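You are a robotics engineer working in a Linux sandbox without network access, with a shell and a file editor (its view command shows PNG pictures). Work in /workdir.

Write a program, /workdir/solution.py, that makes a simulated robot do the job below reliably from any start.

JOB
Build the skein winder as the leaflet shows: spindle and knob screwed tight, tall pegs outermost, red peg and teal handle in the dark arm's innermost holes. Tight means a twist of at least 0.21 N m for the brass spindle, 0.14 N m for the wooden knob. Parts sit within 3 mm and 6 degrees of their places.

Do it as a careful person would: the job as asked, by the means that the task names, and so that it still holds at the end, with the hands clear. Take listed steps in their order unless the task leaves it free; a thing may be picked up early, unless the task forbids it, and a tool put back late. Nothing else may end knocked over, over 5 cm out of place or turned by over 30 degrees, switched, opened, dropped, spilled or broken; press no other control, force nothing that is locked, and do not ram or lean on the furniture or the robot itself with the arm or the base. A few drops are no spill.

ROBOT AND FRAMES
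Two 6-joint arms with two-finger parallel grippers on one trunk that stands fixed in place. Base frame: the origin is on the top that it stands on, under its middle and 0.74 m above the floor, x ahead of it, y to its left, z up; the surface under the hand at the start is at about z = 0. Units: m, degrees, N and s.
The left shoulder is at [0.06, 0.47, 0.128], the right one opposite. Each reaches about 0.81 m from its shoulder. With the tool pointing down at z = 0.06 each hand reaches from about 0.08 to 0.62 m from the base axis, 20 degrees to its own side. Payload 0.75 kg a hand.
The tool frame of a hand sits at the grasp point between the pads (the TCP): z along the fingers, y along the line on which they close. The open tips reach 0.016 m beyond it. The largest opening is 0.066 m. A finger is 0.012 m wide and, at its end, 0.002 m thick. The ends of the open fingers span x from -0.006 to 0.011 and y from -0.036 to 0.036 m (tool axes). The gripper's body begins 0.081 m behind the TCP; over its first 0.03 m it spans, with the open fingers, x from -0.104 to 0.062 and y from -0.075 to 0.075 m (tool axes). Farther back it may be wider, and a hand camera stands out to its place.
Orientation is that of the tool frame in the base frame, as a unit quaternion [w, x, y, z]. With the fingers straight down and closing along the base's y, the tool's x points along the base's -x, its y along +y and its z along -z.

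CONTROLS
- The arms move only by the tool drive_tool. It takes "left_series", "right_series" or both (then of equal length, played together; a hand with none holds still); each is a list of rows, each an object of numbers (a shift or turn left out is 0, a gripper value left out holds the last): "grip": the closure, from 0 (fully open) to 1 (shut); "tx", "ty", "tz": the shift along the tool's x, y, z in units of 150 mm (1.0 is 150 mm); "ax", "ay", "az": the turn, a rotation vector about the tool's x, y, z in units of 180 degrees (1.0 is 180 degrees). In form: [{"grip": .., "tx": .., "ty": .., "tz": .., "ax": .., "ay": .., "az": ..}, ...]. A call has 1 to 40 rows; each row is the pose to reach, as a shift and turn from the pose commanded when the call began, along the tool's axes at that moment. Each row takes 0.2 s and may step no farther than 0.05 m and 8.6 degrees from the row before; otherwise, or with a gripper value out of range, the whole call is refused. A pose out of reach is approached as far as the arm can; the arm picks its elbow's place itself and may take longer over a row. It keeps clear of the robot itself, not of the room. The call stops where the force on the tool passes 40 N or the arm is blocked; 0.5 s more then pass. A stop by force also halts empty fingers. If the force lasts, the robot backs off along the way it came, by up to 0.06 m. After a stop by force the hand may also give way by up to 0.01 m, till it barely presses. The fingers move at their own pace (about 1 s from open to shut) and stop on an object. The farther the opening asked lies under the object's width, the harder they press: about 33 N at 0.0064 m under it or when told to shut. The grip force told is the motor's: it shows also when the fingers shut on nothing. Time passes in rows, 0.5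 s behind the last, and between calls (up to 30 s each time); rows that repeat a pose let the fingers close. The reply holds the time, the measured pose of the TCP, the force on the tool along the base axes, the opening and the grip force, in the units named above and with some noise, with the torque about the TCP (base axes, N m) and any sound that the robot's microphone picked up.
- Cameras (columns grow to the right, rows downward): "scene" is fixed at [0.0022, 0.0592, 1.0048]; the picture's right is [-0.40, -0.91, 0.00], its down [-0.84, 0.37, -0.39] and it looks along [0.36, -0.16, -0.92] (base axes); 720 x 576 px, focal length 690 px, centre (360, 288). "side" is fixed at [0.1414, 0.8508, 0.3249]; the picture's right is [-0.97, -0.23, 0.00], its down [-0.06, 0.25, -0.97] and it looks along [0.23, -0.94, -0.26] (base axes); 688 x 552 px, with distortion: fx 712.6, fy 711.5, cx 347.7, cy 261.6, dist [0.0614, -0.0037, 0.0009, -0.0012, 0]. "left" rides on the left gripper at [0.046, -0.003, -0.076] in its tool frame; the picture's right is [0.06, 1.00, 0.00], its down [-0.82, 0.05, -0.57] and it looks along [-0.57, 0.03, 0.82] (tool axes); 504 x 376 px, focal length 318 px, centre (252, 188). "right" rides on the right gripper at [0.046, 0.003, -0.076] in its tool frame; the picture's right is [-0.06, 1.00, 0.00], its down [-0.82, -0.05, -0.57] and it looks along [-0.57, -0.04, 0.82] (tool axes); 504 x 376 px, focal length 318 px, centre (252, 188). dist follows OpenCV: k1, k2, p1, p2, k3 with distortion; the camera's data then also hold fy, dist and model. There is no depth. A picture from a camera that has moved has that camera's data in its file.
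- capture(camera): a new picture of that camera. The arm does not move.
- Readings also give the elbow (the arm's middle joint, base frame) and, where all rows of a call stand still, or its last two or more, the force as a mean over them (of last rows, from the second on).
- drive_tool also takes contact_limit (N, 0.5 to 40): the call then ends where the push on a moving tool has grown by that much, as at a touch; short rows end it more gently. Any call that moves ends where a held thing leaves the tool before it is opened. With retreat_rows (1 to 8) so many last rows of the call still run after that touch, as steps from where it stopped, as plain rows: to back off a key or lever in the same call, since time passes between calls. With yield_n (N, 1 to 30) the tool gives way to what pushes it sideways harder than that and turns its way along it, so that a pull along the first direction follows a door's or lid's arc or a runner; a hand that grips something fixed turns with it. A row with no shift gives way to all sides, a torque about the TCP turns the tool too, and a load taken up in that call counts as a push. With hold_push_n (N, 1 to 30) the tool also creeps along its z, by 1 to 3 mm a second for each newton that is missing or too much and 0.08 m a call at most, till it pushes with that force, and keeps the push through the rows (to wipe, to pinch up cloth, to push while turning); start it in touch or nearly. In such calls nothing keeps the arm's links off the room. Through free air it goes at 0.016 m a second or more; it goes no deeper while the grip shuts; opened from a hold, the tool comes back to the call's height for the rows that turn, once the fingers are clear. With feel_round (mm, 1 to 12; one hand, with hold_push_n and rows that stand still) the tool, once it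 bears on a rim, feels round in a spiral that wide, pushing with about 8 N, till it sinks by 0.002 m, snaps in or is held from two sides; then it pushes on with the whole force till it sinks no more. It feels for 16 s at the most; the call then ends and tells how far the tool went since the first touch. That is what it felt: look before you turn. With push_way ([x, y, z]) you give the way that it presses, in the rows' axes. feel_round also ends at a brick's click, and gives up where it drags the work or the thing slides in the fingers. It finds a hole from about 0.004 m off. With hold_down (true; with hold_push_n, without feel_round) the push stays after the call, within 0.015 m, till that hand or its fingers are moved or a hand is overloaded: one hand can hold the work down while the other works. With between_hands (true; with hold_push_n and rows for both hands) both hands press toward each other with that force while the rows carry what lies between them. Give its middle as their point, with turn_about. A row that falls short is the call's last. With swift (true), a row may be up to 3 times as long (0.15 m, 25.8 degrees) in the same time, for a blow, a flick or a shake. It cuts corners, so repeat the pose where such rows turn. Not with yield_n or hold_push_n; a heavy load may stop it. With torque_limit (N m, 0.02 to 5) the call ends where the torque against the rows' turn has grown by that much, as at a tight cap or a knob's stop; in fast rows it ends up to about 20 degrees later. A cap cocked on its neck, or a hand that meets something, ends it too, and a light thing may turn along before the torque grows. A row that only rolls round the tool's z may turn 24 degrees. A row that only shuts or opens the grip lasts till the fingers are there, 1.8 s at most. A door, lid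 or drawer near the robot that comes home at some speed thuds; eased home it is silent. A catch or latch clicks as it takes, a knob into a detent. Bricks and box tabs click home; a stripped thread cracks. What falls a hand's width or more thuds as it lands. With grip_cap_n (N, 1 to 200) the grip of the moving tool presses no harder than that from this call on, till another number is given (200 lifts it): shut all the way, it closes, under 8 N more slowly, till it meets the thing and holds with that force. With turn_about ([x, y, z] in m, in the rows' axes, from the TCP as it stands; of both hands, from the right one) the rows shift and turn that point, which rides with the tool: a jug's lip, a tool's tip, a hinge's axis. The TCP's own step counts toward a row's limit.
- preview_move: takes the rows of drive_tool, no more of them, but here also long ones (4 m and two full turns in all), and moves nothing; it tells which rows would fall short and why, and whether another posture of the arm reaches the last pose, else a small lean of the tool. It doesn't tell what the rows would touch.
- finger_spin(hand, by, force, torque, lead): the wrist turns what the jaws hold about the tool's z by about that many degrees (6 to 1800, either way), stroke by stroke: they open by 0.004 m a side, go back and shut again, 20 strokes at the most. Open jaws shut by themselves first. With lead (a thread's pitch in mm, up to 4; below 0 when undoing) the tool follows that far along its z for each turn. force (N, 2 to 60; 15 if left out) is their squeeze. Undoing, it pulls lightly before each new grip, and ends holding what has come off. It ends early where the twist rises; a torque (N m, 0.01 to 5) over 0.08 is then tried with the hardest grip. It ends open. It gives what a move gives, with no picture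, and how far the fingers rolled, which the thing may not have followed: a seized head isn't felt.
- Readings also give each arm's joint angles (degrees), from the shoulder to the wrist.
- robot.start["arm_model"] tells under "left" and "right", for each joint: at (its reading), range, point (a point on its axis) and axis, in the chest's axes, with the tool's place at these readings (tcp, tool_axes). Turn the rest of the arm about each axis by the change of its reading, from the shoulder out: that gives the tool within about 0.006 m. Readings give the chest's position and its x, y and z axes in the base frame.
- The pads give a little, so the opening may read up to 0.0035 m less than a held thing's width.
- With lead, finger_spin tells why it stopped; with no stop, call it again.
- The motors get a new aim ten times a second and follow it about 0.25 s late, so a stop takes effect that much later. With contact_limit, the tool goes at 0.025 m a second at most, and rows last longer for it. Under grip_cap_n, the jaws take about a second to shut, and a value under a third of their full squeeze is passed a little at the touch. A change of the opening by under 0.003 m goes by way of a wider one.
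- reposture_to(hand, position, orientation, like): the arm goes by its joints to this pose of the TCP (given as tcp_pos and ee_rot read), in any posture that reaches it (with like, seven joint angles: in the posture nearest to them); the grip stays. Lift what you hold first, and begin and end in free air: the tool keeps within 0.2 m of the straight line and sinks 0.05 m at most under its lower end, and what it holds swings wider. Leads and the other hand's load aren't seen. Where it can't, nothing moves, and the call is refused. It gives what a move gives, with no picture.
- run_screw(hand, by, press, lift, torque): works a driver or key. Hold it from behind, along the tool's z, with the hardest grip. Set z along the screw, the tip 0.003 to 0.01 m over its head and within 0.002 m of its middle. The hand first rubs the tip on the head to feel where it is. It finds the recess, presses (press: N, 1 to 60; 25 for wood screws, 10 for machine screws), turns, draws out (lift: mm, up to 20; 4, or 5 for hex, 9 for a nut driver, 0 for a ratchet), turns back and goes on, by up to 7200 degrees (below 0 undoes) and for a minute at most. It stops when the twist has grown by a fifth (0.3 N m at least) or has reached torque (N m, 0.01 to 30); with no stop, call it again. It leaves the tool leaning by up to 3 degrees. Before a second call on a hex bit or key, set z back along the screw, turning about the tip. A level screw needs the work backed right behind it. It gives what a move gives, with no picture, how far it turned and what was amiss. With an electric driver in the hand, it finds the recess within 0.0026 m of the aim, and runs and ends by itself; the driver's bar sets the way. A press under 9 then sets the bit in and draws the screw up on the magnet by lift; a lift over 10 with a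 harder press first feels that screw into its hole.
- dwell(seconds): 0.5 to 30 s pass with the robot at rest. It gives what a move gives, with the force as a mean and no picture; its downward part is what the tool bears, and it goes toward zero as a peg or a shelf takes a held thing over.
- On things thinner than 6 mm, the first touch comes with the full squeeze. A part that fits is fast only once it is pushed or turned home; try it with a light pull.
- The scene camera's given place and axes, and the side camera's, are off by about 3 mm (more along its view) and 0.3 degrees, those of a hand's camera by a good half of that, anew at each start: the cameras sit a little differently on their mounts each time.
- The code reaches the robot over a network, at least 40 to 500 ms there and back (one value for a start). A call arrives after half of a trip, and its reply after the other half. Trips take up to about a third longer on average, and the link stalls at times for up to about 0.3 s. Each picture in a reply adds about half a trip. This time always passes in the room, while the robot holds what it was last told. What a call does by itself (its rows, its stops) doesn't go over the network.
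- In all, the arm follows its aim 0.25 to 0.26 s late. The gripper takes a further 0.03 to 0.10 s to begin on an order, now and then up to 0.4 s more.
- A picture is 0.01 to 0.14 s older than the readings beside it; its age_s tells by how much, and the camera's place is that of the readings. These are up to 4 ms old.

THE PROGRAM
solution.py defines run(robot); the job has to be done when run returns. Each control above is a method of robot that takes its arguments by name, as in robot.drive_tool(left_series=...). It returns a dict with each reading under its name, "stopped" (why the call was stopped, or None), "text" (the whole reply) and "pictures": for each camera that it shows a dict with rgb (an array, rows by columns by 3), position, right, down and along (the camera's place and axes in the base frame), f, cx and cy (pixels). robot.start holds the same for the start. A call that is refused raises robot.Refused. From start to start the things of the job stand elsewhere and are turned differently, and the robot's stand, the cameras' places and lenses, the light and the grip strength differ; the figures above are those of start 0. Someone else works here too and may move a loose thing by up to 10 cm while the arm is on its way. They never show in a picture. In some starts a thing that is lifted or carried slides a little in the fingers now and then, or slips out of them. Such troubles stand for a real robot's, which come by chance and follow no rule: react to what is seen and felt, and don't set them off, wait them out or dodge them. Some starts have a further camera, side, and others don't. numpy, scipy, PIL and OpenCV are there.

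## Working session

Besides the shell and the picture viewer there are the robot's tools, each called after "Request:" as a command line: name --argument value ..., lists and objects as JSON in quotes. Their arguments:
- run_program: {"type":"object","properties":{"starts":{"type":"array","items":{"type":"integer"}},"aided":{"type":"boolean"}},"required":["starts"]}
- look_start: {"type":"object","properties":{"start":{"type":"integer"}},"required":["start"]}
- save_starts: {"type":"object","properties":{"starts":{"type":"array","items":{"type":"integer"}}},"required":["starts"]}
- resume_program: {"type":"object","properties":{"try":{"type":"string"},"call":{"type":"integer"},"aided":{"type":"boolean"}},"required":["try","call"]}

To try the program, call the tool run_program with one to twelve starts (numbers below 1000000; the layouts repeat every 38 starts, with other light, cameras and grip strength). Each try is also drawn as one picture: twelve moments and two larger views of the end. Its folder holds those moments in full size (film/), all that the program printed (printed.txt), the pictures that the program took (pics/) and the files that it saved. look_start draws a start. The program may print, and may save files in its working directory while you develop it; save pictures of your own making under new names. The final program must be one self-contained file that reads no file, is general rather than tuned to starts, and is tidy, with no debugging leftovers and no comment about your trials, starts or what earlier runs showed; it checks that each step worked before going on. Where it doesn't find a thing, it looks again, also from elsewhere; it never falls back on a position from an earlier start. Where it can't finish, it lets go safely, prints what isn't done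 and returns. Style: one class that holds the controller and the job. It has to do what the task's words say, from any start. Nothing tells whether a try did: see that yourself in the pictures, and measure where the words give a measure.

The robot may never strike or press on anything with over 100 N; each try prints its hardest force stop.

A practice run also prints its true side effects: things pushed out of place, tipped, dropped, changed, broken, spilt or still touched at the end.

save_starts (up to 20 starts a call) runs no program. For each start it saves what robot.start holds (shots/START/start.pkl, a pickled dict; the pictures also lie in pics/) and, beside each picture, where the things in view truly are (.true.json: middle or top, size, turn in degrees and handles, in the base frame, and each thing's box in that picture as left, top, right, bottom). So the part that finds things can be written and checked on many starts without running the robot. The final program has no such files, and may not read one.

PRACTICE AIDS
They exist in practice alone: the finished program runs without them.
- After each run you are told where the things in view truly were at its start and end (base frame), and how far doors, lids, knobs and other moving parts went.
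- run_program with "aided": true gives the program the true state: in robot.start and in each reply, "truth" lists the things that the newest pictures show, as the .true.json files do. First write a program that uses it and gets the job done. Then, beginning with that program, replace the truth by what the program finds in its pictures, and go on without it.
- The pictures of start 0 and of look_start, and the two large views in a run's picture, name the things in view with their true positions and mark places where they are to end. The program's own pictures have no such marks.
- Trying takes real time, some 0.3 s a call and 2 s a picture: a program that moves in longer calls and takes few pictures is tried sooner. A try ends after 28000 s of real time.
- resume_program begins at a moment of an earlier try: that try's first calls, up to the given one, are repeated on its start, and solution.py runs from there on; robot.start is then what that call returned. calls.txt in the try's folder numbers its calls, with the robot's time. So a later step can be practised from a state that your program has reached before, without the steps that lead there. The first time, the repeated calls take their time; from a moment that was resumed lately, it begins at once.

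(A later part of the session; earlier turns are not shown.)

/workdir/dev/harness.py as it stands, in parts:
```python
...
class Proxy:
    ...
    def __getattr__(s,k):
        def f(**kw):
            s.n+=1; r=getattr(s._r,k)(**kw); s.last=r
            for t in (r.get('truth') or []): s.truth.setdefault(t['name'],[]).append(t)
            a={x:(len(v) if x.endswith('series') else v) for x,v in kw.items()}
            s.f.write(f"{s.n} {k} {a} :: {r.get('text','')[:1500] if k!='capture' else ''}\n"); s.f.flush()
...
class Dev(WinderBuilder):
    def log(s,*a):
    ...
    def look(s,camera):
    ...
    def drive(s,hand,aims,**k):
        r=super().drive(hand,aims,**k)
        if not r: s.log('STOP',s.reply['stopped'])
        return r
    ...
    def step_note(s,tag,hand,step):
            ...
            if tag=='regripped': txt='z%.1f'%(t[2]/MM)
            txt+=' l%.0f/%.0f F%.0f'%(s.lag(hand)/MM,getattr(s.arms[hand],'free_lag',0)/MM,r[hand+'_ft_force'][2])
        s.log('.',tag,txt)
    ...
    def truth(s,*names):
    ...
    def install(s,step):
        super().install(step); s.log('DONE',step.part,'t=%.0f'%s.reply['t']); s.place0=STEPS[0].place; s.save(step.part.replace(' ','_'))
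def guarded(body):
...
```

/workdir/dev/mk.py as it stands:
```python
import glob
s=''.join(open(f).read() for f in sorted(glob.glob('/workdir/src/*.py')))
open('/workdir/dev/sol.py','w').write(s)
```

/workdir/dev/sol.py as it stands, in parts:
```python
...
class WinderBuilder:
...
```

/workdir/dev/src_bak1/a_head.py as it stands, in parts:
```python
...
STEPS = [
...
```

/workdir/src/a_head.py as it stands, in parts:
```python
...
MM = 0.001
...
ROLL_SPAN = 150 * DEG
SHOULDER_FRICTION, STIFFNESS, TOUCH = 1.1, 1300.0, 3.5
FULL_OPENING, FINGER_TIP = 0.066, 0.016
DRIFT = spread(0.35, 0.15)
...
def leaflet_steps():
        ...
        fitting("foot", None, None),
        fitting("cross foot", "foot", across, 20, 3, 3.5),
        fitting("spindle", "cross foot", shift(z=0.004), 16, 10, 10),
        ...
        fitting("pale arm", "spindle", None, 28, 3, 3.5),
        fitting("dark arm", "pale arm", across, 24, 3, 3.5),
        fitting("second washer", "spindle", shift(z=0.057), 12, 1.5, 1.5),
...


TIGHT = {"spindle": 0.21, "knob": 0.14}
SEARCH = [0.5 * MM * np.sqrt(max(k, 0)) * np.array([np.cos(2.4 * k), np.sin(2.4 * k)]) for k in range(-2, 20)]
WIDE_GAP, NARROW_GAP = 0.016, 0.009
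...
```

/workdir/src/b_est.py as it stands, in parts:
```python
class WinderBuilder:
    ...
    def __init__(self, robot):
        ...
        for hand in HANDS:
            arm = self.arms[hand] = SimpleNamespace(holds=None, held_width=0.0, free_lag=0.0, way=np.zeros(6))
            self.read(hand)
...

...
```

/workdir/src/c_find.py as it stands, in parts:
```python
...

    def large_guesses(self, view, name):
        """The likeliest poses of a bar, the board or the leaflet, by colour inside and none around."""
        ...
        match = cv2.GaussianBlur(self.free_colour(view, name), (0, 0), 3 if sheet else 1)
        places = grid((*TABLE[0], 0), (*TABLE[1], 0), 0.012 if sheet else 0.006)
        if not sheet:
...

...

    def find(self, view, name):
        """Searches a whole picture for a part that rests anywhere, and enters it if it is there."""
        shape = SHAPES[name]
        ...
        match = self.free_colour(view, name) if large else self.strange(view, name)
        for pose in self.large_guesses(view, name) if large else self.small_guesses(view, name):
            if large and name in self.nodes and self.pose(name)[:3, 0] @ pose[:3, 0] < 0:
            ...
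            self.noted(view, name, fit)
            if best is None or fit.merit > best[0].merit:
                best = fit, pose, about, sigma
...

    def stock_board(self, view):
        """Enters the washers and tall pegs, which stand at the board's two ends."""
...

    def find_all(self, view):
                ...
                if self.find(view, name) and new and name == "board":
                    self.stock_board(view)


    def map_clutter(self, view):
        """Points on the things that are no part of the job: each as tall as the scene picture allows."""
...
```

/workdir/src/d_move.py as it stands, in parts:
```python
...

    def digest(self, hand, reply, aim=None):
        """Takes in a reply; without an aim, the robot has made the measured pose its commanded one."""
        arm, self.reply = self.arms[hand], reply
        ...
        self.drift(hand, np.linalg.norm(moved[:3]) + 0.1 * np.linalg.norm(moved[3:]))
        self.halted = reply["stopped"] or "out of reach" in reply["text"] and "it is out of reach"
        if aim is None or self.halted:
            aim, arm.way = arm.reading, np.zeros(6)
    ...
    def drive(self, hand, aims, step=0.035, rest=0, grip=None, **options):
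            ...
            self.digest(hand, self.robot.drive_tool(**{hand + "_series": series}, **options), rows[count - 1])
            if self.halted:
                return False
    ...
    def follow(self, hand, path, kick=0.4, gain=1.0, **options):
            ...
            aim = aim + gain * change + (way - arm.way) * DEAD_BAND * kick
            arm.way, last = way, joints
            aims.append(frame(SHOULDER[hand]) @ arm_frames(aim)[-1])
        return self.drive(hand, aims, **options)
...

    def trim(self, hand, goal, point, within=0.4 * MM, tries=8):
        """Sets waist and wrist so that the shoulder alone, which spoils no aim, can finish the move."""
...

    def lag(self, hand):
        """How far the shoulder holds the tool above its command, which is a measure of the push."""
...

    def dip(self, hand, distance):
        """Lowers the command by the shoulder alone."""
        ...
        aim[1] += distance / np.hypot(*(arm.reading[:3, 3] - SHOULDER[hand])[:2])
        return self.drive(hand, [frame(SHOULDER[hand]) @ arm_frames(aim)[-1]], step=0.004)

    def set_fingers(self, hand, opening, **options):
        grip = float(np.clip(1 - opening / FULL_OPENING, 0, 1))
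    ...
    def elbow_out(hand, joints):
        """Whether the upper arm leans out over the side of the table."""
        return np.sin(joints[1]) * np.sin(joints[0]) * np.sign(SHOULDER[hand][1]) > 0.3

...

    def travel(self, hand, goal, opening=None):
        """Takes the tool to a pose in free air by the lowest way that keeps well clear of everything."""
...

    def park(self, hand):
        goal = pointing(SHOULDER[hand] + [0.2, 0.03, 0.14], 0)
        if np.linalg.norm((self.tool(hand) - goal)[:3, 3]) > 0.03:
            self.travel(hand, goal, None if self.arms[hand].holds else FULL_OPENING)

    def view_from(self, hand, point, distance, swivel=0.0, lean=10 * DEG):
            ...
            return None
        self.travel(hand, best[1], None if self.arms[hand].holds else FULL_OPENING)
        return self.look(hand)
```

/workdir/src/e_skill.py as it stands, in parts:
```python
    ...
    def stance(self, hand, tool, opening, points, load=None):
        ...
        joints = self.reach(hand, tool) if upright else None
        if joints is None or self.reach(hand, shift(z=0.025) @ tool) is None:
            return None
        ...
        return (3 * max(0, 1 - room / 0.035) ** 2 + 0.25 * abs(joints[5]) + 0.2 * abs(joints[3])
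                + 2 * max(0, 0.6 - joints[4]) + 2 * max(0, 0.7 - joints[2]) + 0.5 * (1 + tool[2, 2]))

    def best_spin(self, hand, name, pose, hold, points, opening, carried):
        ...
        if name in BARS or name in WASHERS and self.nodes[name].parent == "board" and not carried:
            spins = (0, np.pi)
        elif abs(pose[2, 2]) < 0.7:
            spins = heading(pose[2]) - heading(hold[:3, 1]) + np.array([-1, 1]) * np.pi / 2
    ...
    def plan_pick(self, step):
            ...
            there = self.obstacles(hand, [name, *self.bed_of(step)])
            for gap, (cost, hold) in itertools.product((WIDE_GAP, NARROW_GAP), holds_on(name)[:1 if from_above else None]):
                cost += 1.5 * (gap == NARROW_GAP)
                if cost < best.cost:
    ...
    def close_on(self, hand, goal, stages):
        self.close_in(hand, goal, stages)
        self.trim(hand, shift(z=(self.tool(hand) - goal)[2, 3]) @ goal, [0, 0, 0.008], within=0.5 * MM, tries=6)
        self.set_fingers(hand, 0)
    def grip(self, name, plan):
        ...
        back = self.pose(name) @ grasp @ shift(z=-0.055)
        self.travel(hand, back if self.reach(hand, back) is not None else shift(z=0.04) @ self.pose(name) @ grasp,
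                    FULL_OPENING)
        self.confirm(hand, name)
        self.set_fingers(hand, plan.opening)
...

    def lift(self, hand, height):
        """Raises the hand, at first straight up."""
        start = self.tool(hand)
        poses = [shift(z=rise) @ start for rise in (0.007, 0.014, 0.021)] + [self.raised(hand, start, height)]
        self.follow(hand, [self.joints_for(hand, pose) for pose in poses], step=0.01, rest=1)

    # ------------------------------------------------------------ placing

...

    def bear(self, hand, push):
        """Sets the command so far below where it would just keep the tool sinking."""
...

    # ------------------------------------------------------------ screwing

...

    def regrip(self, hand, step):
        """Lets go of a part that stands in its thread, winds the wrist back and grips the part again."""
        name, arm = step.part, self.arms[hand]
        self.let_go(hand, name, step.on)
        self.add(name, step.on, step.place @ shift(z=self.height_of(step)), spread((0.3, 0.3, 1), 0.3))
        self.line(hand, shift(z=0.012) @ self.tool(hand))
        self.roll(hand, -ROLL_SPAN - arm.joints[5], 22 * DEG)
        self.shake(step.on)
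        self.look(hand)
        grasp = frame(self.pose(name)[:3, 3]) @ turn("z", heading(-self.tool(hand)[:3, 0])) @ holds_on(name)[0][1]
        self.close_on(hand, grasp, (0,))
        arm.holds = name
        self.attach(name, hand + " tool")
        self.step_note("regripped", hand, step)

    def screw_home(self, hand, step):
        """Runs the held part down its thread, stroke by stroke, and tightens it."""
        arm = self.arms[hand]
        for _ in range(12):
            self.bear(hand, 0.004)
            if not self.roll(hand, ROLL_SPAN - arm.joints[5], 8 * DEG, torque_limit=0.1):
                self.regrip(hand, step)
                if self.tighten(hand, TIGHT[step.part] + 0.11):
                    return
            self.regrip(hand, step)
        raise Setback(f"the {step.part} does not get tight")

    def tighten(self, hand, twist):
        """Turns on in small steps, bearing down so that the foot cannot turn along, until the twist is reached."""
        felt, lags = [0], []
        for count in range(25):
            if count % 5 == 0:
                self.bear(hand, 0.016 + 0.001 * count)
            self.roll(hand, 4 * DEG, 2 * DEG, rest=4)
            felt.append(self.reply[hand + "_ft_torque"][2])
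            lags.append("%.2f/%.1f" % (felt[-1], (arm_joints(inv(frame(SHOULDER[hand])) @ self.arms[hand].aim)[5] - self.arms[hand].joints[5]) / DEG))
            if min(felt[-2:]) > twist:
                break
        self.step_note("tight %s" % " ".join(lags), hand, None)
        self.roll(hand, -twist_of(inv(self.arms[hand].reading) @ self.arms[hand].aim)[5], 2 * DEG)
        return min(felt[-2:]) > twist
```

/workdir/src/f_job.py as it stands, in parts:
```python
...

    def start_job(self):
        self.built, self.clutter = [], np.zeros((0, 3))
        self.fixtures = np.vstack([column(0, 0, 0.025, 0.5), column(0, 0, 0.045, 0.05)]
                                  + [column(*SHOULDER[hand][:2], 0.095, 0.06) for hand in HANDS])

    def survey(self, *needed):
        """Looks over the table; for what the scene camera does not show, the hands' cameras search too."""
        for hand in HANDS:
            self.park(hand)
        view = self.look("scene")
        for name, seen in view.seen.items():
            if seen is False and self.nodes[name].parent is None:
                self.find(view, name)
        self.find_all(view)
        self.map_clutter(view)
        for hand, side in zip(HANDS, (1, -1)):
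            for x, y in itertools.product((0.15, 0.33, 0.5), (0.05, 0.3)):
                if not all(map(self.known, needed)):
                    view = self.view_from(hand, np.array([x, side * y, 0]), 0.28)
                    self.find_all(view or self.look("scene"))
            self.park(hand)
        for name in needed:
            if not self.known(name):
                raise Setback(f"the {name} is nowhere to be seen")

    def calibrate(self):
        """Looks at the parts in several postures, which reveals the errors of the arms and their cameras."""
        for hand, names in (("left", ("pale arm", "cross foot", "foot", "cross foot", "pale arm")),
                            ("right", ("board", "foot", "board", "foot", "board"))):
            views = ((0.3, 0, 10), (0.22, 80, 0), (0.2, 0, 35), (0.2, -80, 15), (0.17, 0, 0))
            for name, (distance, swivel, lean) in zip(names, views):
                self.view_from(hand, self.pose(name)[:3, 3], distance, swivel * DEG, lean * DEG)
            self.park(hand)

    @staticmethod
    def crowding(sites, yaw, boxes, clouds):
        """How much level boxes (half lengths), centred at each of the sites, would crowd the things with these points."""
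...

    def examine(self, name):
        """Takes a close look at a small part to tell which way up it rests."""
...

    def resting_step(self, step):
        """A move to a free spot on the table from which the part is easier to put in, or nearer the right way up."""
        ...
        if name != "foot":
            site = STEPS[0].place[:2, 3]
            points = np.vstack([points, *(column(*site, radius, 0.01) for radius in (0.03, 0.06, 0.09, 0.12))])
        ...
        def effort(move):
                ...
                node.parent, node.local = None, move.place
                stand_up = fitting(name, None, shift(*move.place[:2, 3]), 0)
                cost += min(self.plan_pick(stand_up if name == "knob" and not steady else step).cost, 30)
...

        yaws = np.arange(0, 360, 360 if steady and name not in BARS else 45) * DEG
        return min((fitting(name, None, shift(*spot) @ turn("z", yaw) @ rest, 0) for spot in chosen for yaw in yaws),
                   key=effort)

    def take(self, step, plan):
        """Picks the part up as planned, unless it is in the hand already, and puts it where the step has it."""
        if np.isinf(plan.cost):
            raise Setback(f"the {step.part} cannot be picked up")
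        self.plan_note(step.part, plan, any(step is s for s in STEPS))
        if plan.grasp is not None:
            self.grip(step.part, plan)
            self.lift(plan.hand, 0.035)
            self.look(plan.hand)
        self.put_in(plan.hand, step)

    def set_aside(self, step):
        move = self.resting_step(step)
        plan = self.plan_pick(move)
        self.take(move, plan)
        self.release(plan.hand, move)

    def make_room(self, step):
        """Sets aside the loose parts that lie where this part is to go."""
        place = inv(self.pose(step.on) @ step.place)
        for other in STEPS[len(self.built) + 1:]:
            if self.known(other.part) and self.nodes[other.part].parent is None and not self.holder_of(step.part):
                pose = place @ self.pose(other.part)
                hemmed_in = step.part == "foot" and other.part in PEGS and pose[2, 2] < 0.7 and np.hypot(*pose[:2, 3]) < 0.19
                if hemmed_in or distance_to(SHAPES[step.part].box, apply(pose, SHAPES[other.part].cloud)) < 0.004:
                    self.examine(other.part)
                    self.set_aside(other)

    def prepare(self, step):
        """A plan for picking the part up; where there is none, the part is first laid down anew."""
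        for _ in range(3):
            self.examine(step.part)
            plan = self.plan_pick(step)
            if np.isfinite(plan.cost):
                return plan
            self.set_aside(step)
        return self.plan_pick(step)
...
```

```bash
cd /workdir/src; python3 - <<'EOF'
def sub(f,a,b,c=1):
    s=open(f).read(); assert s.count(a)>=1,(f,a); open(f,'w').write(s.replace(a,b,c))
def between(f,a,b,new):
    s=open(f).read(); i=s.index(a); j=s.index(b,i) if b else len(s); open(f,'w').write(s[:i]+new+s[j:])
sub('a_head.py','across, 24, 3, 3.5','across, 20, 3, 3.5')
f='b_est.py'
sub(f,"held_width=0.0, free_lag=0.0,","held_width=0.0, push=0.0,")
f='d_move.py'
sub(f,'''        self.halted = reply["stopped"] or''','''        wrist, force = arm_frames(arm.joints)[4][:3, 3], np.array(reply[hand + "_ft_force"])
        lever = np.hypot(*wrist[:2])
        arm.push = force[2] - (force[:2] @ wrist[:2] * wrist[2] / lever + SHOULDER_FRICTION) / lever
        self.halted = reply["stopped"] or''')
sub(f,'''        """Takes in a reply; without an aim, the robot has made the measured pose its commanded one."""''',
'''        """Takes in a reply.  The downward push is read from the shoulder's torque, less its friction.

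        After a stop the robot has made the measured pose its commanded one."""''')
sub(f,"def digest(self, hand, reply, aim=None):","def digest(self, hand, reply, aim):")
sub(f,"if aim is None or self.halted:","if self.halted:")
sub(f,'''            arm.way, last = way, joints
''','''            aim[2] = max(aim[2], 16 * DEG)
            arm.way, last = way, joints
''')
between(f,"    def lag(self, hand):","    def dip(","")
sub(f,'''    def set_fingers(''','''    def bear(self, hand, force):
        """Presses down with about this force; a little below zero takes the weight off."""
        for _ in range(int(4 + abs(force) / 5)):
            missing = force - self.arms[hand].push
            if abs(missing) < 1.8:
                return
            self.dip(hand, np.clip(missing / STIFFNESS, -0.008, 0.004))

    def set_fingers(''')
sub(f,"np.sign(SHOULDER[hand][1]) > 0.3","np.sign(SHOULDER[hand][1]) > 0.22")
between(f,"    def travel(self, hand, goal, opening=None):","    def park(",'''    def plan_way(self, hand, goal, opening):
        """The lowest way to a pose in free air that keeps well clear of everything."""
        points, load = self.obstacles(hand), self.load_of(hand)
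        base, ends = self.pose(hand + " base"), (self.tool(hand), goal)

        def room_at(tool):
            return min(self.clearance(tool, opening, points, load), self.lowest(hand, tool) + 0.008)

        spare, best = [room_at(pose) for pose in ends], None
        floors = [self.lowest(hand, pose) for pose in ends]
        for level, swing in itertools.product(min(floors) + np.arange(0, 0.25, 0.03), (0, 0.25)):
            path = self.route(hand, goal, [max(level - floor, 0) for floor in floors], swing)
            margin = 0.0
            for joints in path:
                tool = base @ arm_frames(joints)[-1]
                need = min(0.035, *(room - 0.003 + 0.25 * np.linalg.norm((tool - pose)[:3, 3])
                                    for room, pose in zip(spare, ends)))
                margin = min(margin, room_at(tool) - need, -0.03 * self.elbow_out(hand, joints))
            if best is None or margin > best[0] + 0.002:
                best = margin, path
            if margin >= 0:
                break
        return best[1]

    def travel(self, hand, goal):
        """Takes the tool to a pose in free air; an empty hand opens on the way."""
        arm = self.arms[hand]
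        opening, grip = (arm.opening, None) if arm.holds else (FULL_OPENING, 0.0)
        for _ in range(3):
            if self.follow(hand, self.plan_way(hand, goal, opening), rest=1, grip=grip):
                self.settle(hand, goal, within=3 * MM, height=4 * MM, tries=2)
                return
            if self.reply["stopped"]:
                break
        raise Setback(f"the {hand} arm was stopped on its way: {self.halted}")

''')
sub(f,"self.travel(hand, goal, None if self.arms[hand].holds else FULL_OPENING)","self.travel(hand, goal)")
sub(f,"self.travel(hand, best[1], None if self.arms[hand].holds else FULL_OPENING)","self.travel(hand, best[1])")
EOF
grep -n "out of reach" -r /workdir/runs/026_start*/calls.log | cut -c1-420 | head; grep -h -o "keeps clear[^.]*\.\|robot itself[^.]*\." /workdir/runs/02[5-9]*/calls.log /workdir/runs/030*/calls.log | sort | uniq -c | head
```

```text
/workdir/runs/026_start0/calls.log:12843:right hand out of reach, approached as far as the arm can: row 2 (row 2: the arm is stretched; short by 0.003 m and 0.0 degrees)
/workdir/runs/026_start30/calls.log:7505:right hand out of reach, approached as far as the arm can: row 12 (row 12: the arm would meet the robot's body; short by 0.005 m and 0.0 degrees)
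/workdir/runs/026_start30/calls.log:7591:right hand out of reach, approached as far as the arm can: row 1 (row 1: the arm would meet the robot's body; short by 0.007 m and 2.0 degrees)
/workdir/runs/026_start30/calls.log:7612:right hand out of reach, approached as far as the arm can: row 1 (row 1: the arm would meet the robot's body; short by 0.008 m and 2.0 degrees)
/workdir/runs/026_start30/calls.log:7656:right hand out of reach, approached as far as the arm can: row 3 (row 3: the arm would meet the robot's body; short by 0.008 m and 0.0 degrees)
/workdir/runs/026_start30/calls.log:7677:right hand out of reach, approached as far as the arm can: row 1 (row 1: the arm would meet the robot's body; short by 0.024 m and 1.0 degrees)
/workdir/runs/026_start30/calls.log:7698:right hand out of reach, approached as far as the arm can: row 1 (row 1: the arm would meet the robot's body; short by 0.023 m and 1.0 degrees)
/workdir/runs/026_start30/calls.log:7719:right hand out of reach, approached as far as the arm can: row 1 (row 1: the arm would meet the robot's body; short by 0.024 m and 1.0 degrees)
/workdir/runs/026_start30/calls.log:7741:right hand out of reach, approached as far as the arm can: row 1 (row 1: the arm would meet the robot's body; short by 0.008 m and 1.0 degrees)
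/workdir/runs/026_start30/calls.log:7762:right hand out of reach, approached as far as the arm can: row 1 (row 1: the arm would meet the robot's body; short by 0.02 m and 1.0 degrees)
```

```bash
cd /workdir/runs; for r in 026_start* 025_start*; do python3 ../dev/cl.py $r x 0 0 | sed -E 's/^([0-9]+) ([lr]).*\] [0-9.]+ /\1 \2 /' | cut -c1-200; done | sed -E 's/^[0-9]+ //; s/[0-9.]+/N/g' | sort | uniq -c | sort -rn | head -20
```

```text
    102 r hardest press of base, trunk or arm so far: N N stops so far: N
     47 r right hand out of reach, approached as far as the arm can: row N (row N: the arm would meet the robot's body; short by N m and N degrees)
     16 r stops so far: N, the hardest at N N
      7 r stopped in row N (right hand): the torque grew by the amount asked; the commanded pose is now the measured one
      6 r right hand out of reach, approached as far as the arm can: row N (row N: joint N at its end (N is at the shoulder); short by N m and N degrees)
      4 l stops so far: N, the hardest at N N
      4 l stopped in row N (left hand): the torque grew by the amount asked; the commanded pose is now the measured one
      2 r the right upper arm leant on something, up to N N hardest press of base, trunk or arm so far: N N stops so far: N stopped in row N (right hand): the arm was blocked (upper arm on something out
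      1 r the right upper arm leant on something, up to N N stops so far: N stopped in row N (right hand): the arm was blocked (upper arm on something outside); the commanded pose is now the measured on
      1 r stops so far: N, the hardest at N N stopped in row N (right hand): the force on the tool passed its limit at N N (the readings are from after the stop); the commanded pose is now the measured 
      1 r right hand out of reach, approached as far as the arm can: row N (row N: the arm is stretched; short by N m and N degrees)
      1 r heard: thud, thud
      1 r heard: thud
```

```bash
cd /workdir/runs; python3 - <<'EOF'
import glob,re
for d in sorted(glob.glob('026_start*')+glob.glob('025_start*')):
    part=None; out={}
    for l in open(d+'/log.txt'):
        w=l.split()
        if w[1]=='PART':
            m=re.match(r'\d+ PART (.*?) [lr] ',l); part=m[1]; key=part[:2]+part[-1]
        if w[1]=='LOOK' and part and w[2]!='scene':
            m=re.search(r' '+re.escape(key)+r'([!?]?):([\d.]+)',l)
            out.setdefault(key,[]).append((m[1]+m[2][2:]) if m else '--')
    print(d,' '.join(k+':'+','.join(v[:9]) for k,v in out.items()))
EOF
```

```text
025_start0 
025_start4 
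025_start5 
025_start8 
026_start0 fot:84,80,76,83,83,81,83 crt:92,93,94,92,88,69,72,85 spe:80,86,85,87,83,86,85,88,82 fir:83,86,72,83,85,84,83 pam:89,84,82,76,76,87,90 dam:91,86,84,84,83,89,84 ser:83,82,84,82,93,78,77,-- knb:82,72,77,93,90,86,56,71,64 ta1:66,66,52,82,78,56,67 ta2:71,73,63,69,55,65,62 ta3:61,62,!38,74,76,75,76 ta4:70,70,68,83,78,68,72,-- reg:85,89,90,!43,!47,60,!14,!17,!32
026_start19 fot:83,82,69,70,69,66,73 crt:81,77,84,84,76,!53,75,-- spe:82,75,71,68,69,62,75,87,81 fir:87,89,85,80,84,!28,!33,77 pam:85,82,80,80,81,!07,76,77,76 dam:85,84,80,75,78,77,76 ser:87,90,85,93,98,82,84,82 knb:84,70,84,86,85,90,88,87,89 ta1:67,66,77,71,72,71,63 ta2:78,74,77,70,69,65,73,72,74 ta3:77,80,82,78,79,75,!53,71,!37
026_start2 fot:79,77,77,74,74,71,73 crt:90,89,89,86,92,82,69,67,83 spe:75,85,81,86,82,81,82,85,89 fir:82,79,71,76,76,80,83 pam:88,85,80,86,86,!26,80,80,79 dam:90,85,86,86,85,83,85 ser:83,78,80,79,91,81,77,-- knb:79,81,79,81,88,87,84,88,85
026_start3 hae:79,74,79,84,82
026_start30 fot:79,77,74,75,73,74,78 crt:86,80,91,93,91,78,77,-- spe:89,91,84,88,88,83,82,77,73 fir:89,87,70,69,70,58,90 pam:90,84,80,82,82,82,88,93 dam:90,88,86,85,85,86,87,87,87 ser:89,89,88,90,89,90
026_start5 
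026_start7 
```

```bash
cd /workdir/src; cat > /tmp/ed.py <<'EOF'
def sub(f,a,b,c=1):
    f='/workdir/src/'+f; s=open(f).read(); assert s.count(a)>=1,(f,a); open(f,'w').write(s.replace(a,b,c))
def between(f,a,b,new):
    f='/workdir/src/'+f; s=open(f).read(); i=s.index(a); j=s.index(b,i) if b else len(s); open(f,'w').write(s[:i]+new+s[j:])
EOF
cp /tmp/ed.py /workdir/dev/ed.py; cd /workdir/dev; python3 - <<'EOF'
from ed import *
f='e_skill.py'
sub(f,"self.reach(hand, shift(z=0.025) @ tool) is None:","self.reach(hand, shift(z=0.055 if load else 0.025) @ tool) is None:")
sub(f,"2 * max(0, 0.7 - joints[2])","4 * max(0, 1 - joints[2])")
sub(f,'''            spins = (0, np.pi)
''','''            spins = np.add.outer((0, np.pi), (0,) if name in BARS else np.arange(-30, 31, 15) * DEG).ravel()
''')
sub(f,'''            for gap, (cost, hold) in itertools.product((WIDE_GAP, NARROW_GAP), holds_on(name)[:1 if from_above else None]):
''','''            holds = holds_on(name)[:1 if from_above else None]
            for gap, (cost, hold) in itertools.product((WIDE_GAP, NARROW_GAP), holds):
''')
sub(f,'''        self.travel(hand, back if self.reach(hand, back) is not None else shift(z=0.04) @ self.pose(name) @ grasp,
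                    FULL_OPENING)
''','''        if self.reach(hand, back) is None:
            back = self.raised(hand, self.pose(name) @ grasp, 0.04)
        self.travel(hand, back)
''')
between(f,"    def lift(self, hand, height):","    # ------------------------------------------------------------ placing",'''    def lift(self, hand, height):
        """Raises the hand, straight up as far as the arm allows."""
        start = self.tool(hand)
        poses = [self.raised(hand, start, rise) for rise in np.linspace(0, height, int(height / 0.008) + 2)[1:]]
        self.follow(hand, [self.joints_for(hand, pose) for pose in poses], step=0.01, rest=1)

''')
between(f,"    def bear(self, hand, push):","    # ------------------------------------------------------------ screwing",'''    def sink(self, hand, step, force, spot):
        """Lowers the held part until it bears with this force, and keeps it on aim as long as it is free."""
        arm = self.arms[hand]
        for count in range(30):
            height = self.height_of(step)
            if count == 0 or height > step.gate + 0.002 and arm.push < TOUCH and step.on:
                self.trim(hand, self.goal_for(step, min(height, step.gate), spot), self.nodes[step.part].local[:3, 3])
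            if height > step.gate - 0.003 or arm.push > TOUCH:
                self.dip(hand, 0.0025)
            else:
                self.line(hand, shift(z=-0.004) @ self.tool(hand), step=0.002, kick=0)
            if arm.push > force or self.height_of(step) < -0.005:
                return

    def sits(self, step, height):
        """Whether the part is upright at its place and at most so far above it."""
        pose, place = self.pose(step.part), self.pose(step.on) @ step.place
        aside = np.hypot(*(pose - place)[:2, 3])
        return (self.height_of(step) < height and aside < (1.5 if step.part == "knob" else 3.5) * MM
                and pose[:3, 2] @ place[:3, 2] > np.cos(9 * DEG))

    def seat(self, hand, step):
        """Lowers the held part into its place; where it bears on a rim, tries again and then the spots around."""
        free = True
        for attempt, spot in enumerate(SEARCH):
            if free:
                self.sight_joint(hand, step)
                self.line(hand, self.goal_for(step, step.gate + 0.008), step=0.004)
                self.sight_joint(hand, step)
            self.step_note("hover", hand, step)
            self.sink(hand, step, min(5 + attempt, 6 if step.part in PEGS else 10), spot)
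            self.step_note("sunk", hand, step)
            if step.on is None:
                return
            if self.arms[hand].push > TOUCH:
                self.bear(hand, 1.5)
            self.shake(step.on, 2 if step.part in PEGS else 1)
            self.sight_joint(hand, step)
            self.step_note("seen", hand, step)
            if self.sits(step, step.snug + 0.5 * MM * attempt * (step.part in WASHERS)):
                return
            free = step.part in PEGS or self.height_of(step) > step.gate - 0.004 or attempt % 5 == 4
            if free:
                self.bear(hand, SLACK)
                self.lift(hand, max(step.gate + 0.018 - self.height_of(step), 0.012))
                self.shake(step.on, 2 if step.part in PEGS else 1)
        raise Setback(f"the {step.part} does not go in")

    def sight_joint(self, hand, step):
        """Takes a picture of the held part and of the work under it."""
        view = self.look(hand)
        held = view.seen.get(step.part) is not False or any(self.track(view, step.part, bold) for bold in (4, 8, 16))
        bars = [name for name in self.built[::-1] if name in BARS]
        if step.on and not held:
            raise Setback(f"the {step.part} has slipped in the fingers")
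        if step.on and not any(view.seen.get(name) or self.track(view, name, 4) for name in bars):
            raise Setback("the winder is not where it was")

    def step_note(self, *a):
        pass

    def let_go(self, hand, step):
        """Takes the weight off the held part and opens the fingers as far as there is room."""
        name, width = step.part, 2 * SHAPES[step.part].side
        self.bear(hand, SLACK)
        tool, points = self.tool(hand), self.obstacles(hand, self.bed_of(step))
        gap = next((gap for gap in (0.03, WIDE_GAP) if self.clearance(tool, width + gap, points) > 0.012), NARROW_GAP)
        self.attach(name, step.on)
        self.arms[hand].holds = None
        self.set_fingers(hand, width + gap)

    def release(self, hand, step):
        """Leaves the held part at its place and checks by a picture how it sits."""
        name = step.part
        self.let_go(hand, step)
        if step.on:
            sunk = self.height_of(step) if name in TIGHT else 0
            tilt = 4 if name in WASHERS or name in PEGS else 1
            self.add(name, step.on, shift(z=sunk) @ step.place @ step.spin, spread((0.5, 0.5, 2), (tilt, tilt, 0.5)))
        else:
            place = self.pose(name) @ inv(step.place @ step.spin)
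            self.add(name, None, shift(*place[:2, 3]) @ turn("z", heading(place[:3, 0])) @ step.place @ step.spin,
                     np.zeros(6))
        self.shake(name)
        top = apply(self.pose(name), SHAPES[name].cloud)[:, 2].max()
        if self.tool(hand)[2, 2] > -0.9:
            self.line(hand, self.tool(hand) @ shift(z=-0.025), step=0.008)
        self.lift(hand, max(top + 0.012 - self.lowest(hand, self.tool(hand)), 0.035))
        self.confirm(hand, name)
        self.step_note("released", hand, step)
        if step.on and not self.sits(step, step.play):
            raise Setback(f"the {name} does not sit as it should")

''')
between(f,"    def regrip(self, hand, step):",None,'''    def regrip(self, hand, step):
        """Lets go of a part that stands in its thread, winds the wrist back and grips the part again."""
        name, arm = step.part, self.arms[hand]
        self.let_go(hand, step)
        self.add(name, step.on, step.place @ shift(z=self.height_of(step)), spread((0.3, 0.3, 1), 0.3))
        self.line(hand, shift(z=0.012) @ self.tool(hand))
        self.roll(hand, -ROLL_SPAN - arm.joints[5], 22 * DEG)
        self.shake(step.on)
        self.look(hand)
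        grasp = frame(self.pose(name)[:3, 3]) @ turn("z", heading(-self.tool(hand)[:3, 0])) @ holds_on(name)[0][1]
        self.close_on(hand, grasp, (0,))
        arm.holds = name
        self.attach(name, hand + " tool")
        self.step_note("regripped", hand, step)

    def screw_home(self, hand, step):
        """Runs the held part down its thread, stroke by stroke, and tightens it; tells whether it got tight."""
        arm = self.arms[hand]
        for _ in range(14):
            self.bear(hand, 5)
            stopped = not self.roll(hand, ROLL_SPAN - arm.joints[5], 8 * DEG, torque_limit=0.1)
            self.regrip(hand, step)
            if stopped:
                if self.tighten(hand, TIGHT[step.part] + 0.11):
                    return True
                self.regrip(hand, step)
        return False

    def tighten(self, hand, twist):
        """Turns on in small steps, bearing down so that the foot cannot turn along, until the twist is reached."""
        felt, lags = [0], []
        for count in range(25):
            if count % 5 == 0:
                self.bear(hand, 18 + 0.4 * count)
            self.roll(hand, 4 * DEG, 2 * DEG, rest=4)
            felt.append(self.reply[hand + "_ft_torque"][2])
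            lags.append("%.2f/%.1f" % (felt[-1], (arm_joints(inv(frame(SHOULDER[hand])) @ self.arms[hand].aim)[5] - self.arms[hand].joints[5]) / DEG))
            if min(felt[-2:]) > twist:
                break
        self.step_note("tight %s" % " ".join(lags), hand, None)
        self.roll(hand, -twist_of(inv(self.arms[hand].reading) @ self.arms[hand].aim)[5], 2 * DEG)
        return min(felt[-2:]) > twist

''')
sub('d_move.py','''        return self.drive(hand, [frame(SHOULDER[hand]) @ arm_frames(aim)[-1]], step=0.004)''','''        arm.way = np.where(np.arange(6) == 1, float(distance > 0), arm.way)
        self.drive(hand, [frame(SHOULDER[hand]) @ arm_frames(aim)[-1]], step=0.004)''')
sub('d_move.py',"within=0.4 * MM, tries=8):","within=0.45 * MM, tries=6):")
sub(f,", [0, 0, 0.008], within=0.5 * MM, tries=6)",", [0, 0, 0.008])")
sub('a_head.py',"SHOULDER_FRICTION, STIFFNESS, TOUCH = 1.1, 1300.0, 3.5\n","SHOULDER_FRICTION, STIFFNESS = 1.1, 1300.0\nTOUCH, SLACK = 3.5, -3.5\n")
sub('a_head.py',"for k in range(-2, 20)]","for k in range(-2, 10)]")

f='c_find.py'
sub(f,'''    def large_guesses(self, view, name):''','''    def large_guesses(self, view, name, floor):''')
sub(f,"places = grid((*TABLE[0], 0), (*TABLE[1], 0),","places = grid((*TABLE[0], floor), (*TABLE[1], floor),")
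sub(f,'''    def find(self, view, name):
        """Searches a whole picture for a part that rests anywhere, and enters it if it is there."""''','''    def seek(self, view, name, floor=0.0):
        """The best fit of a part that may rest anywhere in the picture, or None."""''')
sub(f,"self.large_guesses(view, name) if large","self.large_guesses(view, name, floor) if large")
between(f,"            if best is None or fit.merit > best[0].merit:","    def stock_board(",'''            if fit.merit > (best.merit if best else GOOD_FIT - 0.05):
                best, fit.guess, fit.about, fit.sigma = fit, pose, about, sigma
        return best

    def find(self, view, name):
        """Enters a part anew if the picture shows it anywhere."""
        fit = self.seek(view, name)
        if fit:
            self.add(name, None, fit.guess, np.zeros(6))
            self.nodes[name].lost = False
            self.loosen(name, fit.about, fit.sigma * [2, 2, 1, 1, 1, 1])
            self.fuse(view.camera, name, fit)
        return bool(fit)

    def find_winder(self, view):
        """Finds the winder by its uppermost bar, if it is not where it was."""
        top = [name for name in self.built if name in BARS][-1]
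        if view.seen.get(top):
            return
        was, self.nodes["foot"].lost = self.pose(top), True
        fit = self.seek(view, top, was[2, 3])
        self.nodes["foot"].lost = False
        if fit:
            now = self.pose(view.camera) @ fit.pose
            moved = shift(*now[:2, 3]) @ turn("z", heading(now[:3, 0]) - heading(was[:3, 0])) @ shift(*-was[:2, 3])
            self.add("foot", None, moved @ self.pose("foot"), spread((4, 4, 0.1), (0.05, 0.05, 2)))
            view.seen = self.take_in(view)

''')
sub(f,'''                    self.stock_board(view)


''','''                    self.stock_board(view)

''')

f='f_job.py'
between(f,"    def start_job(self):","    def calibrate(self):",'''    def start_job(self):
        self.steps, self.built, self.clutter = leaflet_steps(), [], np.zeros((0, 3))
        self.fixtures = np.vstack([column(0, 0, 0.025, 0.5), column(0, 0, 0.045, 0.05)]
                                  + [column(*SHOULDER[hand][:2], *size) for hand in HANDS
                                     for size in ((0.063, 0.16), (0.123, 0.09))])

    def survey(self, *needed):
        """Looks over the table; for what the scene camera does not show, the hands' cameras search too."""
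        for hand in HANDS:
            self.park(hand)
        view = self.look("scene")
        if self.built:
            self.find_winder(view)
        for name, seen in view.seen.items():
            if seen is False and self.nodes[name].parent is None and name not in self.built:
                self.find(view, name)
        self.find_all(view)
        self.map_clutter(view)
        for peg in [name for name in self.built if name in PEGS and not view.seen.get(name)]:
            close = self.look_closely(peg)
            if close and not close.seen.get(peg) and self.track(close, peg, 2) is False:
                self.nodes[peg].lost = True
                self.built.remove(peg)
        for hand, side in zip(HANDS, (1, -1)):
            for x, y in itertools.product((0.15, 0.33, 0.5), (0.05, 0.3)):
                if not all(map(self.known, needed)):
                    self.park(HANDS[hand == "left"])
                    view = self.view_from(hand, np.array([x, side * y, 0]), 0.28)
                    self.find_all(view or self.look("scene"))
        for hand in HANDS:
            self.park(hand)
        for name in needed:
            if not self.known(name):
                raise Setback(f"the {name} is nowhere to be seen")

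''')
between(f,"    def examine(self, name):","    def resting_step(",'''    def look_closely(self, name):
        point = apply(self.pose(name), SHAPES[name].core.mean(0))
        hand = min(HANDS, key=lambda side: np.linalg.norm(point - SHOULDER[side]) + bool(self.arms[side].holds))
        self.park(HANDS[hand == "left"])
        return self.view_from(hand, point, 0.16, lean=15 * DEG)

    def examine(self, name):
        """Takes a close look at a small part to tell which way up it rests."""
        if name in SMALL_PARTS and self.nodes[name].parent is None and (view := self.look_closely(name)):
            self.find(view, name)

''')
sub(f,"site = STEPS[0].place[:2, 3]","site = (self.pose(\"foot\") if self.built else self.steps[0].place)[:2, 3]")
sub(f,"shift(*move.place[:2, 3]), 0)","shift(*move.place[:2, 3]))")
between(f,"        yaws = np.arange(0, 360, 360 if steady",None,'''        yaws = np.arange(0, 360, 360 if steady and name not in BARS else 45) * DEG
        moves = [fitting(name, None, shift(*spot) @ turn("z", yaw) @ rest) for spot in chosen for yaw in yaws]
        best = min(moves, key=effort)
        if np.isinf(effort(best)):
            return min((fitting(name, None, shift(*spot)) for spot in chosen), key=effort)
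        return best

    def take(self, step, plan):
        """Picks the part up as planned, unless it is in the hand already, and puts it where the step has it."""
        if np.isinf(plan.cost):
            raise Setback(f"the {step.part} cannot be picked up")
        self.plan_note(step.part, plan, step in self.steps)
        if plan.grasp is not None:
            self.grip(step.part, plan)
            self.lift(plan.hand, max(0.035, step.gate + 0.01))
            self.look(plan.hand)
        self.carry(plan.hand, step)
        self.seat(plan.hand, step)

    def set_aside(self, step):
        move = self.resting_step(step)
        plan = self.plan_pick(move)
        self.take(move, plan)
        self.release(plan.hand, move)

    def make_room(self, step):
        """Sets aside the loose parts that lie where this part is to go."""
        place = inv(self.pose(step.on) @ step.place)
        for other in self.steps[self.steps.index(step) + 1:]:
            if self.known(other.part) and self.nodes[other.part].parent is None and not self.holder_of(step.part):
                pose = place @ self.pose(other.part)
                near = step.part == "foot" and other.part in PEGS and pose[2, 2] < 0.7 and np.hypot(*pose[:2, 3]) < 0.19
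                if near or distance_to(SHAPES[step.part].box, apply(pose, SHAPES[other.part].cloud)) < 0.004:
                    self.examine(other.part)
                    self.set_aside(other)

    def prepare(self, step):
        """A plan for picking the part up; where there is none, the part is first laid down anew."""
        for _ in range(3):
            self.examine(step.part)
            plan = self.plan_pick(step)
            if np.isfinite(plan.cost):
                return plan
            self.set_aside(step)
        return self.plan_pick(step)

    def plan_note(self, *a):
        pass

    def screw_in(self, step):
        """Sets the part into its thread, unless it is there already, and screws it tight from above."""
        name = step.part
        if self.nodes[name].parent != step.on:
            plan = self.prepare(step)
            self.take(step, plan)
            if self.tool(plan.hand)[2, 2] > -0.99:
                self.release(plan.hand, step)
        if not self.holder_of(name):
            plan = self.plan_pick(step)
            if np.isinf(plan.cost):
                raise Setback(f"the {name} cannot be gripped from above")
            self.grip(name, plan)
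        hand = self.holder_of(name)
        tight = self.screw_home(hand, step)
        self.release(hand, step)
        if not tight or self.height_of(step) > 0.003:
            raise Setback(f"the {name} is not screwed home")

    def install(self, step):
        name = step.part
        if name in ("foot", "pale arm"):
            step.place = self.choose_site() if name == "foot" else self.choose_heading()
        if name in BARS:
            self.make_room(step)
        if name in TIGHT:
            self.screw_in(step)
        else:
            plan = self.prepare(step)
            self.take(step, plan)
            self.release(plan.hand, step)
        if step.on:
            self.add(name, step.on, step.place @ step.spin, spread(0.3, 2 if name in PEGS else 0.3))
        self.built.append(name)

    def recover(self, step, attempt):
        """Gets the hands clear after a setback and looks where things are now; then tries another grip."""
        for hand, arm in self.arms.items():
            if not arm.holds and arm.opening < 0.04:
                self.set_fingers(hand, min(arm.opening + 0.02, FULL_OPENING))
            if self.lowest(hand, self.tool(hand)) < 0.12:
                self.lift(hand, 0.04)
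        self.survey(step.part)
        for other in self.steps:
            if self.known(other.part) and self.holder_of(other.part) and (other is not step or attempt > 1):
                self.set_aside(other)

    def persist(self, action, step=None):
        """Does something, and after a setback recovers and does it again."""
        for attempt in range(6):
            try:
                if attempt and step:
                    self.recover(step, attempt)
                return action()
            except Setback as setback:
                self.step_note(f"SETBACK {setback}", "left", None)
                trouble = setback
        raise trouble

    def build(self):
        self.persist(lambda: self.survey(*SHAPES.keys() - {"leaflet"}))
        self.persist(self.calibrate)
        for _ in range(4):
            for step in self.steps:
                if step.part not in self.built:
                    self.persist(lambda: self.install(step), step)
            self.persist(self.survey)
            if len(self.built) == len(self.steps):
                return
        raise Setback("pegs keep coming out")


def run(robot):
    WinderBuilder(robot).build()
''')
sub(f,"step in self.steps)","any(step is s for s in self.steps))")
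sub(f,"for other in self.steps[self.steps.index(step) + 1:]:","for other in self.steps[len(self.built) + 1:]:")
EOF
python3 - <<'EOF'
s=open('/workdir/dev/harness.py').read()
s=s.replace("""            for t in (r.get('truth') or []): s.truth.setdefault(t['name'],[]).append(t)
""","""            T=r.get('truth') or []
            if T:
                cur={}
                for t in T: cur.setdefault(t['name'],[]).append((*np.round(np.array(t['centre'])*1000).astype(int).tolist(),t.get('yaw'),t.get('tilt')))
                ch={n:v for n,v in cur.items() if s.truth.get(n)!=v}; s.truth.update(cur)
                if ch:
                    with open('truth.log','a') as f: print(s.n,' '.join(f'{n}:{v}' for n,v in ch.items()),file=f)
            m=[l for l in r.get('text','').split('\\n') if l.startswith('heard') or 'leant' in l]
            if m:
                with open('log.txt','a') as f: print(s.n,'MSG',*m,file=f)
""")
s=s.replace(""":{f.score:.2f}/{getattr(f,'sur',0):.0f}\"""",""":{f.score:.2f}/{getattr(f,'sur',0):.0f}/c{f.colour*10:.0f}\"""")
s=s.replace("""txt+=' l%.0f/%.0f F%.0f'%(s.lag(hand)/MM,getattr(s.arms[hand],'free_lag',0)/MM,r[hand+'_ft_force'][2])""","""txt+=' P%.0f'%s.arms[hand].push""")
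s=s.replace("s.place0=STEPS[0].place; ","")
s=s.replace("s.log('STOP',s.reply['stopped'])","s.log('STOP',s.halted)")
open('/workdir/dev/harness.py','w').write(s)
s=open('/workdir/dev/t10.py').read()
s=s.replace("STEPS","b.steps")
open('/workdir/dev/t10.py','w').write(s)
s=open('/workdir/dev/sm').read()
s=s.replace("s/trimmed/T/","s/hover/H/")
open('/workdir/dev/sm','w').write(s)
EOF
python3 mk.py; (timeout 570 python3 t10.py $(seq 0 18) > /tmp/t10a.txt 2>&1 &) ; timeout 570 python3 t10.py $(seq 19 37) > /tmp/t10b.txt 2>&1; sleep 5; cat /tmp/t10a.txt /tmp/t10b.txt
```

```text
2  pam:l-15/2.8 knb:rest_r-132/7.8 knb:rest_l-36/4.8 64s
3  hae:rest_r-72n/1.7 crt:rest_l30/2.5 dam:rest_l0/1.0 ta4:r-48/2.6 hae:r-60/4.8 107s
5  dam:l15/2.7 knb:rest_r24/5.6 reg:r36/3.6 67s
7  spe:r60/6.8 dam:l0/2.4 19s
8  hae:r-36/2.9 20s
19  spe:r36/4.6 ta2:r-48/2.3 reg:rest_NONE reg:NONE 34s
21  knb:rest_l36/3.7 30s
22  spe:r-24/2.6 16s
24  knb:r0/2.5 26s
25  fot:l-15/2.6 27s
27 ['leaflet'] hae:r36/3.6 40s
28  dam:l0/2.7 23s
29  dam:l-15/3.3 25s
30  crt:l0/2.4 17s
```

```bash
cd /workdir/dev; cat /tmp/t10a.txt /tmp/t10b.txt; ps aux | grep t10 | head -3; cat t11.py; grep -n "def persist" -A12 sol.py | head -20
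```

```text
2  pam:l-15/2.8 knb:rest_r-132/7.8 knb:rest_l-36/4.8 64s
3  hae:rest_r-72n/1.7 crt:rest_l30/2.5 dam:rest_l0/1.0 ta4:r-48/2.6 hae:r-60/4.8 107s
5  dam:l15/2.7 knb:rest_r24/5.6 reg:r36/3.6 67s
7  spe:r60/6.8 dam:l0/2.4 19s
8  hae:r-36/2.9 20s
19  spe:r36/4.6 ta2:r-48/2.3 reg:rest_NONE reg:NONE 34s
21  knb:rest_l36/3.7 30s
22  spe:r-24/2.6 16s
24  knb:r0/2.5 26s
25  fot:l-15/2.6 27s
27 ['leaflet'] hae:r36/3.6 40s
28  dam:l0/2.7 23s
29  dam:l-15/3.3 25s
30  crt:l0/2.4 17s
agent     6020  0.0  0.0   4320  2644 ?        S    00:04   0:00 grep t10
from t10 import *
import collections
def why(b,hand,name,pose,hold,opening,carried,skip):
    spins=np.arange(0,360,15)*DEG
    if name in BARS or name in WASHERS and not carried: spins=(0,np.pi)
    elif abs(pose[2,2])<.7: spins=heading(pose[2])-heading(hold[:3,1])+np.array([-1,1])*np.pi/2
    R=[]
    for s in spins:
        tool=pose@turn('z',s)@hold
        if tool[2,2]>-.45: R.append((0,'flat')); continue
        z=apply(tool,TIP_EDGE)[:,2].min()
        if z<0: R.append((1,'tip%.0f'%(z/MM))); continue
        bad=[t for t in (tool,shift(z=.04)@tool) if b.reach(hand,t) is None]
        if bad:
            q=b.joints_for(hand,bad[0]); k=np.flatnonzero((q<JOINT_RANGE[0])|(q>JOINT_RANGE[1])); R.append((2,'j'+','.join('%d=%.0f'%(i,q[i]/DEG) for i in (k if len(k) else (0,1))))); continue
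        C={n:apply(b.pose(n),SHAPES[n].cloud) for n in b.parts() if n!=name and n not in skip}; C['fix']=b.fixtures; C['clut']=np.vstack([b.clutter,[[9,9,9]]])
        rooms={n:min(b.clearance(shift(z=up)@tool,opening,c,(SHAPES[name],inv(hold)) if carried and up else None) for up in (0,.04)) for n,c in C.items()}
        n=min(rooms,key=rooms.get); R.append((3+rooms[n],'%s:%.0f'%(n[:2]+n[-1],rooms[n]/MM)))
    return '/'.join(r[1] for r in sorted(R,reverse=True)[:2 if len(R)==2 else 1])
for a in sys.argv[1:]:
    st,name=a.split(':'); b=setup(int(st)); STEPS[0].place=b.choose_site()
    for s in STEPS:
        if s.part==name: break
        b.add(s.part,s.on,s.place,spread(.3,.3)); b.built.append(s.part)
    if name=='knob' and b.pose(name)[2,2]<-.7: b.add(name,None,b.resting_step(name).place,spread(1,1)); s=b.resting_step(name)
    print(a,b.pose(name)[:3,3],b.pose(name)[:3,2],'site',STEPS[0].place[:2,3],'%.0f'%(heading(STEPS[0].place[:3,0])/DEG))
    w=2*SHAPES[name].side
    for hand in HANDS:
        if np.linalg.norm(b.pose(name)[:2,3]-SHOULDER[hand][:2])>.72: continue
        o=[]
        for c,h in holds_on(name)[:: 1 if name in BARS or name in WASHERS else 1][(0 if name in BARS or name in WASHERS else 1)::(1 if name in BARS or name in WASHERS else 2)]:
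            p=why(b,hand,name,b.pose(name),h,w+WIDE_GAP,False,[])
            if p!='flat/flat': o.append(f"[{lean(h)} {p} > {why(b,hand,name,b.pose(s.on)@s.place,h,w+NARROW_GAP,True,b.bed_of(s))}]")
        print('  ',hand,' '.join(o))
1690:    def persist(self, action, step=None):
1691-        """Does something, and after a setback recovers and does it again."""
1692-        for attempt in range(6):
1693-            try:
1694-                if attempt and step:
1695-                    self.recover(step, attempt)
1696-                return action()
1697-            except Setback as setback:
1698-                self.step_note(f"SETBACK {setback}", "left", None)
1699-                trouble = setback
1700-        raise trouble
1701-
1702-    def build(self):
```

```bash
cd /workdir/dev; sed -i 's/STEPS/b.steps/g' t11.py; sed -i 's/b=setup(int(st)); b.steps\[0\].place=b.choose_site()/b=setup(int(st)); b.steps[0].place=b.choose_site(); b.steps[4].place=shift(z=.041)/' t11.py; timeout 200 python3 t11.py "19:red peg" | cut -c1-1500; cat > /workdir/solution.py <<'EOF'
import sys; sys.path.insert(0,'/workdir/dev')
from harness import *
@guarded
def run(b):
    b.build()
EOF
```

```text
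19:red peg [ 0.25 -0.39  0.01] [ 0.27 -0.96  0.08] site [0.19 0.04] 0
   right [-24 fot:-87/flat > ta2:42] [24 fot:-79/flat > fix:40] [-36 fot:-70/flat > ta2:26] [36 fot:-59/flat > ta1:48] [-48 fot:-43/flat > ta4:12] [48 fot:-30/flat > ta4:19] [-60 fot:-8/flat > ta4:1] [60 fot:-4/flat > ta2:8] [-72 fix:5/flat > flat] [72 fix:5/flat > flat] [-84 fix:3/flat > flat] [84 fix:3/flat > flat] [-96 fix:1/flat > flat] [96 fix:1/flat > flat]
```

View /workdir/shots/19/pics/000_scene.png

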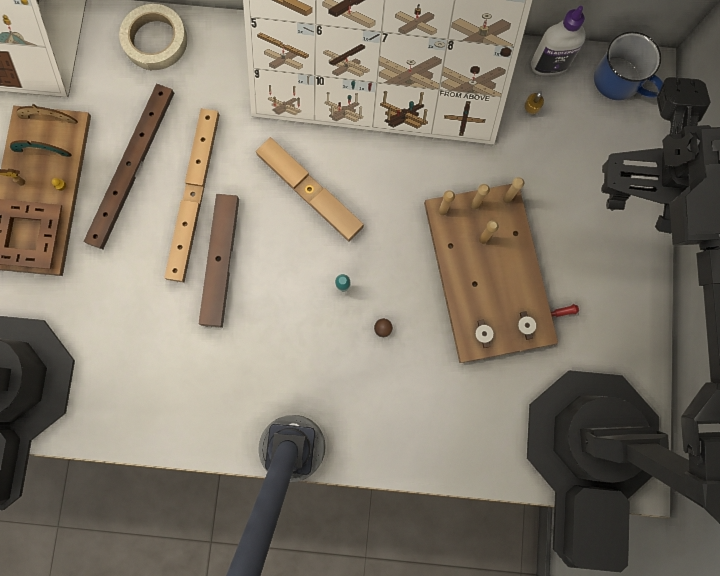

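```bash
cd /workdir/dev; python3 - <<'EOF'
from ed import *
sub('f_job.py',"((0.063, 0.16), (0.123, 0.09))","((0.06, 0.16), (0.119, 0.085))")
EOF
python3 mk.py; timeout 300 python3 t10.py 19 18 2>&1 | tail -5
```

```text
19  spe:r36/4.6 ta2:r-48/2.3 reg:rest_r-72/5.0 reg:r-36/4.9 37s
```

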